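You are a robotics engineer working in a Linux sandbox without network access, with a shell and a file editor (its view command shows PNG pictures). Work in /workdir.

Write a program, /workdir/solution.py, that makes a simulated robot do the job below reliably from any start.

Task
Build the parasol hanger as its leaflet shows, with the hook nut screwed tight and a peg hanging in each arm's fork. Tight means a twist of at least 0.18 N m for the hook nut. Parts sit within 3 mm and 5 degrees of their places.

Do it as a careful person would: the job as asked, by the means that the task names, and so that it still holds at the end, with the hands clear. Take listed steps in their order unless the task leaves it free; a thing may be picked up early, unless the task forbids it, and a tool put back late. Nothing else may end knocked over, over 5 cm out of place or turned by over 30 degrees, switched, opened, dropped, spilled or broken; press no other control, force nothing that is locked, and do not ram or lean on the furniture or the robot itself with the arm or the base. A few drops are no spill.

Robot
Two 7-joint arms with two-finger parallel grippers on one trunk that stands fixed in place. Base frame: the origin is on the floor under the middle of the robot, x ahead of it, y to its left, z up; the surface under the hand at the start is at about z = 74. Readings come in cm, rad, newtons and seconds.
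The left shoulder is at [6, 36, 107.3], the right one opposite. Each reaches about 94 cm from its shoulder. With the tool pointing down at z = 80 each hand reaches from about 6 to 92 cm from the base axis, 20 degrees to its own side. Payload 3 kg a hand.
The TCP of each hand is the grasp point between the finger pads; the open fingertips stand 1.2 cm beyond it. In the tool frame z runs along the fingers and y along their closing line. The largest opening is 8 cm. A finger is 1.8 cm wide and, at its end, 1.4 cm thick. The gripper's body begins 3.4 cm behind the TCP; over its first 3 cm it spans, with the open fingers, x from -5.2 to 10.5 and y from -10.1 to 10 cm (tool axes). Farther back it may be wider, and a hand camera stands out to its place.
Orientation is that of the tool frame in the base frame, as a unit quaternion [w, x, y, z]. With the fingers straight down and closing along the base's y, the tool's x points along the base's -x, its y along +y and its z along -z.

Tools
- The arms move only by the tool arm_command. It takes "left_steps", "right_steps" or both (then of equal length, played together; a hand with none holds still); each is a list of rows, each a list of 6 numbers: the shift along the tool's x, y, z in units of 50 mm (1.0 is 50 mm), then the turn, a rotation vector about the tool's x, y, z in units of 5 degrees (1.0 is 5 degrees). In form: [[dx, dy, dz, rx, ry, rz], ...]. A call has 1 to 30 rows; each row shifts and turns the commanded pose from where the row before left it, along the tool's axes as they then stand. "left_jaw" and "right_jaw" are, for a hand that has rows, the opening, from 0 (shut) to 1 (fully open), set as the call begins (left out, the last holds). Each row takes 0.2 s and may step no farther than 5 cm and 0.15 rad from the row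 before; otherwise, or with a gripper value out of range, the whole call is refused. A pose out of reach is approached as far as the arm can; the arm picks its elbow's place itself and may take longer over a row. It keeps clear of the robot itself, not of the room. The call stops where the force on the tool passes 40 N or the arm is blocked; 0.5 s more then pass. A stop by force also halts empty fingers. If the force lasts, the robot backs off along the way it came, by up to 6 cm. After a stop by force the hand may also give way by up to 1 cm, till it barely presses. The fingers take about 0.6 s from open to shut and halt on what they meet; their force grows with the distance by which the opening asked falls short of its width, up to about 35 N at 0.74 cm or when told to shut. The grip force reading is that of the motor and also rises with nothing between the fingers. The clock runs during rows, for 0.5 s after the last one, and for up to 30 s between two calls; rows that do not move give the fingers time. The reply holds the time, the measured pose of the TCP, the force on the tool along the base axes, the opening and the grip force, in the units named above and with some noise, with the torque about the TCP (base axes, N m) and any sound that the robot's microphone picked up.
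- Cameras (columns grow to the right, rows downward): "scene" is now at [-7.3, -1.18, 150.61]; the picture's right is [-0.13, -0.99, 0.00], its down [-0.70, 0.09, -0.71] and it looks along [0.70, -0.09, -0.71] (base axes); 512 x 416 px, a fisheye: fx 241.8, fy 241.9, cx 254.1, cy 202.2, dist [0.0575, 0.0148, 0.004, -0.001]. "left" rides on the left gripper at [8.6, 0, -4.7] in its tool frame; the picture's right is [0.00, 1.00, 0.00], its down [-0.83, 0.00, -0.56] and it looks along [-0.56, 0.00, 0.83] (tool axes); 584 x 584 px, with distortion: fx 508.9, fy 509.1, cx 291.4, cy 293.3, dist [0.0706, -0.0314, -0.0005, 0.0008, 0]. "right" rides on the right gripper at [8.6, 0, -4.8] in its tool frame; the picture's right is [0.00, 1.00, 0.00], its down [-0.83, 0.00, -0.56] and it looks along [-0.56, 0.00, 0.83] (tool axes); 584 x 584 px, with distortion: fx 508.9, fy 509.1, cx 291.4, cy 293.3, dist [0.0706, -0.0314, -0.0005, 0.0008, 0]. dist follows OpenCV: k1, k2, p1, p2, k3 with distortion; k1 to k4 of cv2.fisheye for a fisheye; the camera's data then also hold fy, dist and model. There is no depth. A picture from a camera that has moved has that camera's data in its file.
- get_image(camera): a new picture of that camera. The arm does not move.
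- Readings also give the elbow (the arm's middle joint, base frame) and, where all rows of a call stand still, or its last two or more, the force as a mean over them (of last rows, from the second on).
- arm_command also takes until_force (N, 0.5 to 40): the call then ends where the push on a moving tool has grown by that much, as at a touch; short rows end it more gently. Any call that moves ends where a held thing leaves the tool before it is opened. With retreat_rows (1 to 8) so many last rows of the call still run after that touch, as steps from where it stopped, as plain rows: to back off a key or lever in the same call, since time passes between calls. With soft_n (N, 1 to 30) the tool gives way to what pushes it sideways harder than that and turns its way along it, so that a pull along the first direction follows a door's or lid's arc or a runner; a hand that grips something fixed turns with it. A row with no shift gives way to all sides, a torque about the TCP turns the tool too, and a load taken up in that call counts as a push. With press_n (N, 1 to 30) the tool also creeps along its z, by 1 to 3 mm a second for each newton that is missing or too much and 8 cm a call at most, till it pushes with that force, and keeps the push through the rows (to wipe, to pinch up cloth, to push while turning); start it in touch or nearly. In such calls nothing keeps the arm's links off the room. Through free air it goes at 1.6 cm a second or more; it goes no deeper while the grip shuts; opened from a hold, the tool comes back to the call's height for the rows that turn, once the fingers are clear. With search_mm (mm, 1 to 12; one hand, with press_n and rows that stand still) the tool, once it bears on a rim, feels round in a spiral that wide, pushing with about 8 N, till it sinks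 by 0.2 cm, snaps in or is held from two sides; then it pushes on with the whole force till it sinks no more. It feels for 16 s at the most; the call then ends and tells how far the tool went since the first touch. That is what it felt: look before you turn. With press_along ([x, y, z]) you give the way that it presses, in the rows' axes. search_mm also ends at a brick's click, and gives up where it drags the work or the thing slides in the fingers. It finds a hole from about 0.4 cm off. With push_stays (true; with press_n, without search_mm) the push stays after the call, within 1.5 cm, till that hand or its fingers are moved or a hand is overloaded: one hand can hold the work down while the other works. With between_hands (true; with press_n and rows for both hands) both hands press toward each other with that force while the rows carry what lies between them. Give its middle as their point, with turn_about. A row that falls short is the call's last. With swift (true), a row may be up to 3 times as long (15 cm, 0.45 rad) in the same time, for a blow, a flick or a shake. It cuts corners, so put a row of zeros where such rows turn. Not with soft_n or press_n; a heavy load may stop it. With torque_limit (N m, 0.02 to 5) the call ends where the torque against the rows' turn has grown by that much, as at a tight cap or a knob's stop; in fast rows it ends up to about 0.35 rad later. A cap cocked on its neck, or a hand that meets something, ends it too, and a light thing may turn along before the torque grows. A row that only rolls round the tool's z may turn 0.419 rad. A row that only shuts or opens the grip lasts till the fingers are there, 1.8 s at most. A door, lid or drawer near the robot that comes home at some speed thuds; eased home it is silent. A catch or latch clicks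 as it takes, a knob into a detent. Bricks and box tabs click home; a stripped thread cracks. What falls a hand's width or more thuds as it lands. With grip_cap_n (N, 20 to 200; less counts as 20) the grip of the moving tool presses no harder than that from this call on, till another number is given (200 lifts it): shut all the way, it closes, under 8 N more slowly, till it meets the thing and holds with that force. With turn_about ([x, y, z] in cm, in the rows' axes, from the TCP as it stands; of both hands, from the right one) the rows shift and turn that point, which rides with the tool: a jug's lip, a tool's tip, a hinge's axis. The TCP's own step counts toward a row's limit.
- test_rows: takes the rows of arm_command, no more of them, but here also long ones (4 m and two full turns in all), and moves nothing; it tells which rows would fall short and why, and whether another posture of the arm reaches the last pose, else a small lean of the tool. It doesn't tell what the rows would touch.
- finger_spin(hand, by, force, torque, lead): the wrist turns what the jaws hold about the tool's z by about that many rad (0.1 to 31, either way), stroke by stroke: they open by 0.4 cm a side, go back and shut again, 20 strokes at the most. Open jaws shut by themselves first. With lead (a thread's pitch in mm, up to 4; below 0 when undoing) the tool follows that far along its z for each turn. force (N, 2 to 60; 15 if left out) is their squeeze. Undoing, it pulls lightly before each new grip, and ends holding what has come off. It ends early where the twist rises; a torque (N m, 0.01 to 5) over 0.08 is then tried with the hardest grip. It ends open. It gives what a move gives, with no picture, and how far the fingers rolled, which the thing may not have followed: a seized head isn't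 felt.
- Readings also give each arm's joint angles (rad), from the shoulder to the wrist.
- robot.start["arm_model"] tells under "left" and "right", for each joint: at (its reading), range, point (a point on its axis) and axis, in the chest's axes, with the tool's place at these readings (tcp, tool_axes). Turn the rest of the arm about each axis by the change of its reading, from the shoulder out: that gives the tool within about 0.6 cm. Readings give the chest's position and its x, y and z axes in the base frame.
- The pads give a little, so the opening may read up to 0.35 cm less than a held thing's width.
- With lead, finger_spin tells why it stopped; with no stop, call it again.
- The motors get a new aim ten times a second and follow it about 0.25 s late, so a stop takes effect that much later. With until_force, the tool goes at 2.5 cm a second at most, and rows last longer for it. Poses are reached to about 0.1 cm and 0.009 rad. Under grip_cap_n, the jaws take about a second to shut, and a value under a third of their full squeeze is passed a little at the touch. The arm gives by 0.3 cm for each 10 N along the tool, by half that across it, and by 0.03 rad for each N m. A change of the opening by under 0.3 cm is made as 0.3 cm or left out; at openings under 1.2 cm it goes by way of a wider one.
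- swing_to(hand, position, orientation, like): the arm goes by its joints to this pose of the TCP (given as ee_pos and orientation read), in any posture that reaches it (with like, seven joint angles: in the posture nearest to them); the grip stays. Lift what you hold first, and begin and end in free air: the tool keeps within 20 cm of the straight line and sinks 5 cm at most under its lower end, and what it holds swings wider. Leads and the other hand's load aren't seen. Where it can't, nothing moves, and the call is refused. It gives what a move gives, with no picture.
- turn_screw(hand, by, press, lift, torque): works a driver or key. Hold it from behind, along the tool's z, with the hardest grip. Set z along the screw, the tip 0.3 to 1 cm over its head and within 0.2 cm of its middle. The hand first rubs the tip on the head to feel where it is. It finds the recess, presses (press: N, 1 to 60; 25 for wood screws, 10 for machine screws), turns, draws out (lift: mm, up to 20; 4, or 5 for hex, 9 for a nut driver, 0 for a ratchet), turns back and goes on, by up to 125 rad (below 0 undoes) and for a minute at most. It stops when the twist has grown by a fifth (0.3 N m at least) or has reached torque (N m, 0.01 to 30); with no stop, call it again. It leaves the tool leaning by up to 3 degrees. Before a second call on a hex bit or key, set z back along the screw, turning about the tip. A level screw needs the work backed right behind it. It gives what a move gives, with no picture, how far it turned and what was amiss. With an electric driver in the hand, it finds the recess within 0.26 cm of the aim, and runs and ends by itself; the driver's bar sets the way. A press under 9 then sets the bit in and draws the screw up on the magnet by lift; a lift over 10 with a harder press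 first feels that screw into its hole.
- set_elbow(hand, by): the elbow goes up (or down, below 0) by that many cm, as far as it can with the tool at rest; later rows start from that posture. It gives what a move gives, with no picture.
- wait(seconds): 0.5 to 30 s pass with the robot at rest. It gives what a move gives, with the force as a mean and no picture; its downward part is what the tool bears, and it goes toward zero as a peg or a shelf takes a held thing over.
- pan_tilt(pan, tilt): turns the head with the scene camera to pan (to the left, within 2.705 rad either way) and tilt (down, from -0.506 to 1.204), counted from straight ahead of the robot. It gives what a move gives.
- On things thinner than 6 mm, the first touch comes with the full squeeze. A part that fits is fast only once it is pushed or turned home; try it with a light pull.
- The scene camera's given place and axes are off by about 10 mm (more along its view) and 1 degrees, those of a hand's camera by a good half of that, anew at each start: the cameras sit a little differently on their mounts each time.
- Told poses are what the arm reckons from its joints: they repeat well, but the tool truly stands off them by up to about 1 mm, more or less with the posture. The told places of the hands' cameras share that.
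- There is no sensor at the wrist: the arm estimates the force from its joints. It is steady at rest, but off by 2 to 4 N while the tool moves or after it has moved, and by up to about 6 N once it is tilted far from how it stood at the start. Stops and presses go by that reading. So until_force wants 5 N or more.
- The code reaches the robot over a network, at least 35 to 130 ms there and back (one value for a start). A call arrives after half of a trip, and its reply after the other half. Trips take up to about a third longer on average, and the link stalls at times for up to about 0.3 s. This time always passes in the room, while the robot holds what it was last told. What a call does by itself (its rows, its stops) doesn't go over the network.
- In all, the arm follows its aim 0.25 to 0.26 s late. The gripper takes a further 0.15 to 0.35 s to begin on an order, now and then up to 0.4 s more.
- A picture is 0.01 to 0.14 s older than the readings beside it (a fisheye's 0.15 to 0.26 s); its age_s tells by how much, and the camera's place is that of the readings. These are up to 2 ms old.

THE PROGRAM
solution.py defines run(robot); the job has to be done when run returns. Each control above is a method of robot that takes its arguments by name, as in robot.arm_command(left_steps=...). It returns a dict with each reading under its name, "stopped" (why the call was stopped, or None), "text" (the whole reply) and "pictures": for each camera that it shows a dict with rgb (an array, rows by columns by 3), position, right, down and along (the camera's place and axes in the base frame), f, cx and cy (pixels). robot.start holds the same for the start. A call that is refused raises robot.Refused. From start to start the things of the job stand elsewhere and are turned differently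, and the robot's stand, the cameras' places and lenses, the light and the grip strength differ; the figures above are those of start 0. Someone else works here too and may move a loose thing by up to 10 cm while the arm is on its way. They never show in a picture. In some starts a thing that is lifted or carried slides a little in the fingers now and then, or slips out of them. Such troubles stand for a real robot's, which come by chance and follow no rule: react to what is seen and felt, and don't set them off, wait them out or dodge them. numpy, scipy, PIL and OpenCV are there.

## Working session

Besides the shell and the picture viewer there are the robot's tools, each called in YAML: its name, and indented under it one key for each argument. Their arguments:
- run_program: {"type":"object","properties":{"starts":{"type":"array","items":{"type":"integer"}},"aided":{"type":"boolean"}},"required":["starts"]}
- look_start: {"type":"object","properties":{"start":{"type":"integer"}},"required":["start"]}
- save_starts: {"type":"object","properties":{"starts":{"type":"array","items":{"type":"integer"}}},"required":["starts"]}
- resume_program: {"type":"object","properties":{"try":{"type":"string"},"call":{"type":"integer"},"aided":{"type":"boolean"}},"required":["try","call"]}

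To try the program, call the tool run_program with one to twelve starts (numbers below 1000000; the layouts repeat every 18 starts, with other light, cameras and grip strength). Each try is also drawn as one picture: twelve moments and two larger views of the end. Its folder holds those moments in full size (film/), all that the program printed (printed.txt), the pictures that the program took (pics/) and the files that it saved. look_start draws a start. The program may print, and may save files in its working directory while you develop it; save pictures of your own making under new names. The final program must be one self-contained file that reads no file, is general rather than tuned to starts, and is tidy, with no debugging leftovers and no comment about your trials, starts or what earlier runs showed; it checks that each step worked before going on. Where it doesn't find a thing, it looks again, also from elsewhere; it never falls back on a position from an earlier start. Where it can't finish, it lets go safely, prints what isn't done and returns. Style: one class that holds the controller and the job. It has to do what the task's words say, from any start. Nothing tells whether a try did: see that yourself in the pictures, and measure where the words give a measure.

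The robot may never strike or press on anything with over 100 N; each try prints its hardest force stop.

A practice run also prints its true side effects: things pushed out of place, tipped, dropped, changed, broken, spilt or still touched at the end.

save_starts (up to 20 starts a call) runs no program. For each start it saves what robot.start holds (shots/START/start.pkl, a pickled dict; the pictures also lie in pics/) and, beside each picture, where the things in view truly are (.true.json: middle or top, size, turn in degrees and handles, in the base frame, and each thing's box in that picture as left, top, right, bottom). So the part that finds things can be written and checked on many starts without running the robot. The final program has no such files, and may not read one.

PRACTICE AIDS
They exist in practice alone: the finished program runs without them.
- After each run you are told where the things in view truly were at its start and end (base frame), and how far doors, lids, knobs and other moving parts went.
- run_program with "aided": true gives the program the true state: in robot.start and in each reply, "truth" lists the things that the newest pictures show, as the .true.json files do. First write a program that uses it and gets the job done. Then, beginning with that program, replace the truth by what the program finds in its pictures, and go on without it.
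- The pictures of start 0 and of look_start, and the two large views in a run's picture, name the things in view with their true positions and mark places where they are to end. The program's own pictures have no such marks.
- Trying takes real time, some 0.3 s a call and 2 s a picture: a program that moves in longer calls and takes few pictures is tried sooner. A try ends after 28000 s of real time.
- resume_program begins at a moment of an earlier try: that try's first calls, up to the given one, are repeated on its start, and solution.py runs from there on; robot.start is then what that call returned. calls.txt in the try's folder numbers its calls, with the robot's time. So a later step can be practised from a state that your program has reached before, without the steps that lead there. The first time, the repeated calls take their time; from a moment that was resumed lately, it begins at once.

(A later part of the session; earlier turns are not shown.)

```bash
cd /workdir
cat dev/util.py | head -80; cat dev/fits.py; for r in 2 14 10 17 7 1; do echo == $r; grep -B4 "slipped" runs/015_start$r/log.txt | sed -e 's/stops so far: [0-9]*, the hardest at [0-9]* N//' | cut -c1-170; done
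```

```text
import glob,pickle,sys,time
from itertools import combinations
exec(compile(''.join(open(f).read() for f in sorted(glob.glob('/workdir/src/*.py'))),'/workdir/dev/all.py','exec')); open('/workdir/dev/all.py','w').write(''.join(open(f).read() for f in sorted(glob.glob('/workdir/src/*.py'))))
np.set_printoptions(precision=3,suppress=True,linewidth=170)
def loadview(f,he):
    p=pickle.load(open(f,'rb'))['pic']
    cam=frame(p['position'],np.column_stack([p['right'],p['down'],p['along']]))@shift(*he[3:])@twist(he[:3])
    v=make_view(p,cam); v.raw=p['rgb']; return v
def overlay(view,items,zoom=3,margin=25,others=(),size=None):
    lines=[outline(view,m,T,others,spacing=4) for m,T in items]; lines=[l for l in lines if l is not None]
    if not lines: return cv2.resize(np.ascontiguousarray(view.raw[::-1,::-1,::-1]),(size or 584,)*2)
    px=np.vstack([l.pixel for l in lines]); lo=np.maximum(px.min(0)-margin,0).astype(int); hi=np.minimum(px.max(0)+margin,584).astype(int)
    if size: zoom=size/max(hi-lo)
    im=cv2.resize(np.ascontiguousarray(view.raw[lo[1]:hi[1],lo[0]:hi[0],::-1]),None,fx=zoom,fy=zoom,interpolation=cv2.INTER_CUBIC)
    for l in lines:
        for p,r in zip(l.pixel,l.rim):
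            q=((p-lo+.5)*zoom-.5)*16
            cv2.circle(im,(int(q[0]),int(q[1])),14,(0,0,255) if r else (0,255,0),-1,cv2.LINE_AA,4)
    return np.ascontiguousarray(im[::-1,::-1])
def sheet(ims,out,cols=3):
    H=max(i.shape[0] for i in ims);W=max(i.shape[1] for i in ims)
    ims=[cv2.copyMakeBorder(i,0,H-i.shape[0],0,W-i.shape[1],0) for i in ims]
    while len(ims)%cols: ims.append(np.zeros_like(ims[0]))
    cv2.imwrite(out,np.vstack([np.hstack(ims[i:i+cols]) for i in range(0,len(ims),cols)]))
def measure(build,P,free,views,T,spread,rounds=(8,5,3,2,1.5,1.5),verbose=True):
    """joint fit of dimensions, pose and small per-view corrections"""
    P=dict(P); n=len(views); m=len(free); E=np.zeros((n,6)); cams=[v.camera.copy() for v in views]
    T0=T; st=np.zeros(6)
    for w in rounds:
        M=build(P); Ms=[build({**P,k:P[k]+.01}) for k in free]
        key=lambda M:np.hstack([M.point,.3*(M.n1+M.n2)])
        trees=[cKDTree(key(x)) for x in Ms]; t0=cKDTree(M.point)
        N=m+6+6*n; H=np.zeros((N,N)); g=np.zeros(N); c=apply(T,M.middle); errs=[]
        for i,v in enumerate(views):
            l=outline(v,M,T,spacing=3)
            if l is None: continue
            off,mer=edge_peaks(v,l,max(w,2.5),M.tint); ch=mer*np.exp(-.5*(off/(.45*w))**2); tot=ch.sum(1)
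            e=(ch*off).sum(1)/(tot+1e-9); wt=tot/(tot+.25); errs+=list(e[wt>.6])
            pts=apply(T,l.point); _,d=project(v,pts); fl=apply(inv(v.camera),pts)[:,:2]/d[:,None]
            pull=np.c_[l.normal,-(l.normal*fl).sum(1)]@v.camera[:3,:3].T*(509/d[:,None])
            J=np.zeros((len(pts),N)); idx=t0.query(l.point)[1]
            for k,(x,tr) in enumerate(zip(Ms,trees)):
                j=tr.query(key(M)[idx])[1]; dp=x.point[j]-l.point; t=x.tangent[j]; dp-=t*(dp*t).sum(1)[:,None]
                dp[norm(dp,axis=1)>.04]=0
                J[:,k]=((dp/.01)@T[:3,:3].T*pull).sum(1)
            Jp=np.c_[pull,np.cross(pts-c,pull)]; J[:,m:m+6]=Jp; J[:,m+6+6*i:m+12+6*i]=-Jp
            H+=J.T@(wt[:,None]*J); g+=J.T@(wt*e)
        pr=np.r_[[1/.1**2]*m,1/np.r_[spread[:3],np.radians(spread[3:])]**2,np.tile([1/.03**2]*3+[1/.001**2]*3,n)]
        x0=np.r_[np.zeros(m),st,E.ravel()]
        dx=np.linalg.solve(H+np.diag(pr),g-pr*x0); C=inv(H+np.diag(pr))
        for k,a in enumerate(free): P[a]+=dx[k]
        st+=dx[m:m+6]; T=shift(*dx[m:m+3])@twist(dx[m+3:m+6],c)@T; E+=dx[m+6:].reshape(n,6)
        for v,c0,e in zip(views,cams,E): v.camera=shift(*e[:3])@twist(e[3:],c)@c0
    if verbose:
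        print('rms',np.std(errs).round(2),'mean',np.mean(errs).round(2),' '.join(f'{a}={P[a]:.3f}({np.sqrt(C[k,k]):.3f})' for k,a in enumerate(free)))
        print('pos',T[:3,3],'rot',Rotation.from_matrix(T[:3,:3]).as_euler('xyz',True),'viewcorr max',np.abs(E[:,:3]).max(0))
    return P,T
def dump_of(run):
    return pickle.load(open(f'/workdir/runs/{run}/dump.pkl','rb'))
def view_from(d):
    p=dict(d['pic']); p['rgb']=cv2.imdecode(p['rgb'],1)
    v=make_view(p,d['tool']@d['mount'],[(finger_model(d['width']),inv(d['mount']))]); v.raw=p['rgb']; v.tool=d['tool']; return v
"""fits.py RUN CALL... : overlays of the fits made at these calls (before | after)"""
exec(open('/workdir/dev/util.py').read())
import os; K=make_kinds(); d=dump_of(sys.argv[1]); ims=[]
for f in d['fits']:
    if str(f["call"]) in sys.argv[2:] or str(f["call"])+("h" if f["held"] else "p") in sys.argv[2:]:
        v=view_from(d['views'][f['views'][0]]); m=K[f['kind']].model
        im=overlay(v,[(m,f['pose'])],margin=60,others=[(K[k].model,T) for k,T in f['others']],size=int(os.environ.get("S",450)))
        cv2.putText(im,'%d %s %.2f'%(f['call'],f['kind'],f['support']),(5,20),0,.6,(0,255,255),2); ims.append(im)
sheet(ims,'/workdir/v/a.png',int(os.environ.get("C",4)))
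== 2
   #56 117.9 arm_c l 1 {'left_jaw': 0.0} [41.6, 5.37, 76.2] F [-1.1, -1.4, 3.4] Tz 0.21 w 0.5   
   #57 119.5 arm_c l 5  [41.52, 5.4, 83.15] F [0.7, -1.2, 2.2] Tz -0.09 w 0.5   
> set_down left (54)
   #58 121.9 swing l   [39.9, 3.05, 83.15] F [-2.7, -0.5, 2.9] Tz 0.09 w 0.0 stopped (left hand): the held thing left the tool; the commanded pose is now the measured one
!!! Mishap: the arm slipped out of the left hand
--
   #98 214.9 arm_c r 1 {'right_jaw': 0.0} [41.86, 3.37, 76.15] F [-0.8, 0.3, -0.4] Tz 0.1 w 0.5   
   #99 216.5 arm_c r 5  [41.84, 3.4, 83.13] F [-1.0, 0.6, -1.3] Tz -0.02 w 0.5   
> set_down right (54)
   #100 220.7 swing r   [32.27, 8.49, 83.14] F [-1.5, -0.6, -0.9] Tz 0.06 w 0.0 stopped (right hand): the held thing left the tool; the commanded pose is now the measured
!!! Mishap: the arm slipped out of the right hand
--
   #284 573.2 arm_c l 1  [61.57, 34.32, 80.54] F [-2.0, -0.2, 3.5] Tz 0.09 w 2.38   
   #285 575.7 arm_c l 9 {'until_force': 8} [61.58, 34.35, 76.31] F [0.5, -0.6, 1.0] Tz 0.14 w 2.38   
   #286 576.7 arm_c l 1 {'left_jaw': 0.0} [61.58, 34.36, 76.31] F [0.5, -0.6, 0.9] Tz 0.12 w 0.5   
   #287 578.6 arm_c l 5  [61.59, 34.39, 83.27] F [-0.4, -0.1, 4.6] Tz -0.04 w 0.0 stopped in row 5 (left hand): the held thing left the tool; the commanded pose is now th
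!!! Mishap: the arm slipped out of the left hand
--
   #845 1466.6 arm_c l 5  [33.57, -7.93, 82.69] F [-1.1, 0.3, 1.2] Tz -0.1 w 5.51   
> insert left (8)
   #846 1468.2 arm_c l 3  [33.52, -7.87, 90.74] F [-2.1, -1.1, 2.0] Tz -0.13 w 5.51   
   #847 1469.6 swing l   [41.01, -7.58, 93.62] F [-1.9, 0.1, 5.6] Tz -0.02 w 0.11 stopped (left hand): the held thing left the tool; the commanded pose is now the measure
!!! Mishap: the disc slipped out of the left hand
== 14
   #96 200.8 arm_c r 1  [54.09, 7.9, 80.51] F [0.0, 0.5, -0.2] Tz -0.1 w 3.23   
   #97 203.2 arm_c r 9 {'until_force': 8} [54.15, 7.82, 76.21] F [-0.4, 1.4, 1.2] Tz 0.06 w 3.23   
   #98 204.3 arm_c r 1 {'right_jaw': 0.0} [54.14, 7.81, 76.19] F [-0.6, 1.3, 1.2] Tz 0.08 w 1.53   
   #99 205.6 arm_c r 5  [54.05, 7.85, 80.89] F [-0.3, 0.8, -1.5] Tz -0.01 w 0.0 stopped in row 4 (right hand): the held thing left the tool; the commanded pose is now the
!!! Mishap: the arm slipped out of the right hand
--
   #240 483.6 arm_c r 1  [73.77, -43.04, 80.37] F [1.1, -1.5, -1.6] Tz -0.02 w 2.66   
   #241 486.0 arm_c r 9 {'until_force': 8} [73.77, -43.1, 76.23] F [-0.8, 0.1, 0.5] Tz 0.12 w 2.66   
   #242 487.2 arm_c r 1 {'right_jaw': 0.0} [73.77, -43.11, 76.23] F [-0.7, 0.0, 0.9] Tz 0.12 w 0.94   
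   #243 488.8 arm_c r 5  [73.78, -43.06, 83.16] F [0.4, 0.4, 0.2] Tz -0.14 w 0.0 stopped in row 5 (right hand): the held thing left the tool; the commanded pose is now th
!!! Mishap: the arm slipped out of the right hand
== 10
   #93 185.3 arm_c r 5  [73.95, -7.3, 82.97] F [2.1, 1.0, -1.6] Tz -0.03 w 2.92   
> set_down right (54)
   #94 186.6 arm_c r 1  [73.47, -8.09, 86.87] F [-0.7, 0.6, 1.1] Tz -0.04 w 2.92   
   #95 190.3 swing r   [58.41, 2.26, 83.46] F [1.1, 0.3, 0.9] Tz -0.02 w 0.0 stopped (right hand): the held thing left the tool; the commanded pose is now the measured on
!!! Mishap: the nut slipped out of the right hand
== 17
== 7
   #263 pic right
 = measure_load arm[36.16 6.63 81.02|-0.2 0.0 89.9] -> fit[36.04 6.62 80.95|-0.2 -1.4 89.9] sup 0.87 n180 sd [0.02 0.01 0.04 0.24 0.36 0.18] 0.0s
 = line_up right -> seat[36.20 6.62 74.00|0.0 0.0 90.0] 0.4s
   #264 468.5 arm_c r 4  [36.18, 10.6, 78.87] F [-2.6, 0.1, 1.4] Tz 0.14 w 0.0 stopped in row 3 (right hand): the held thing left the tool; the commanded pose is now the 
!!! Mishap: the arm slipped out of the right hand
--
CHECKPOINT 508
> put_aside left
> set_down left (54)
   #509 938.4 swing l   [56.15, -15.03, 90.73] F [-2.3, -3.2, 1.0] Tz 0.1 w 0.0 stopped (left hand): the held thing left the tool; the commanded pose is now the measured 
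!!! Mishap: the arm slipped out of the left hand
== 1
```

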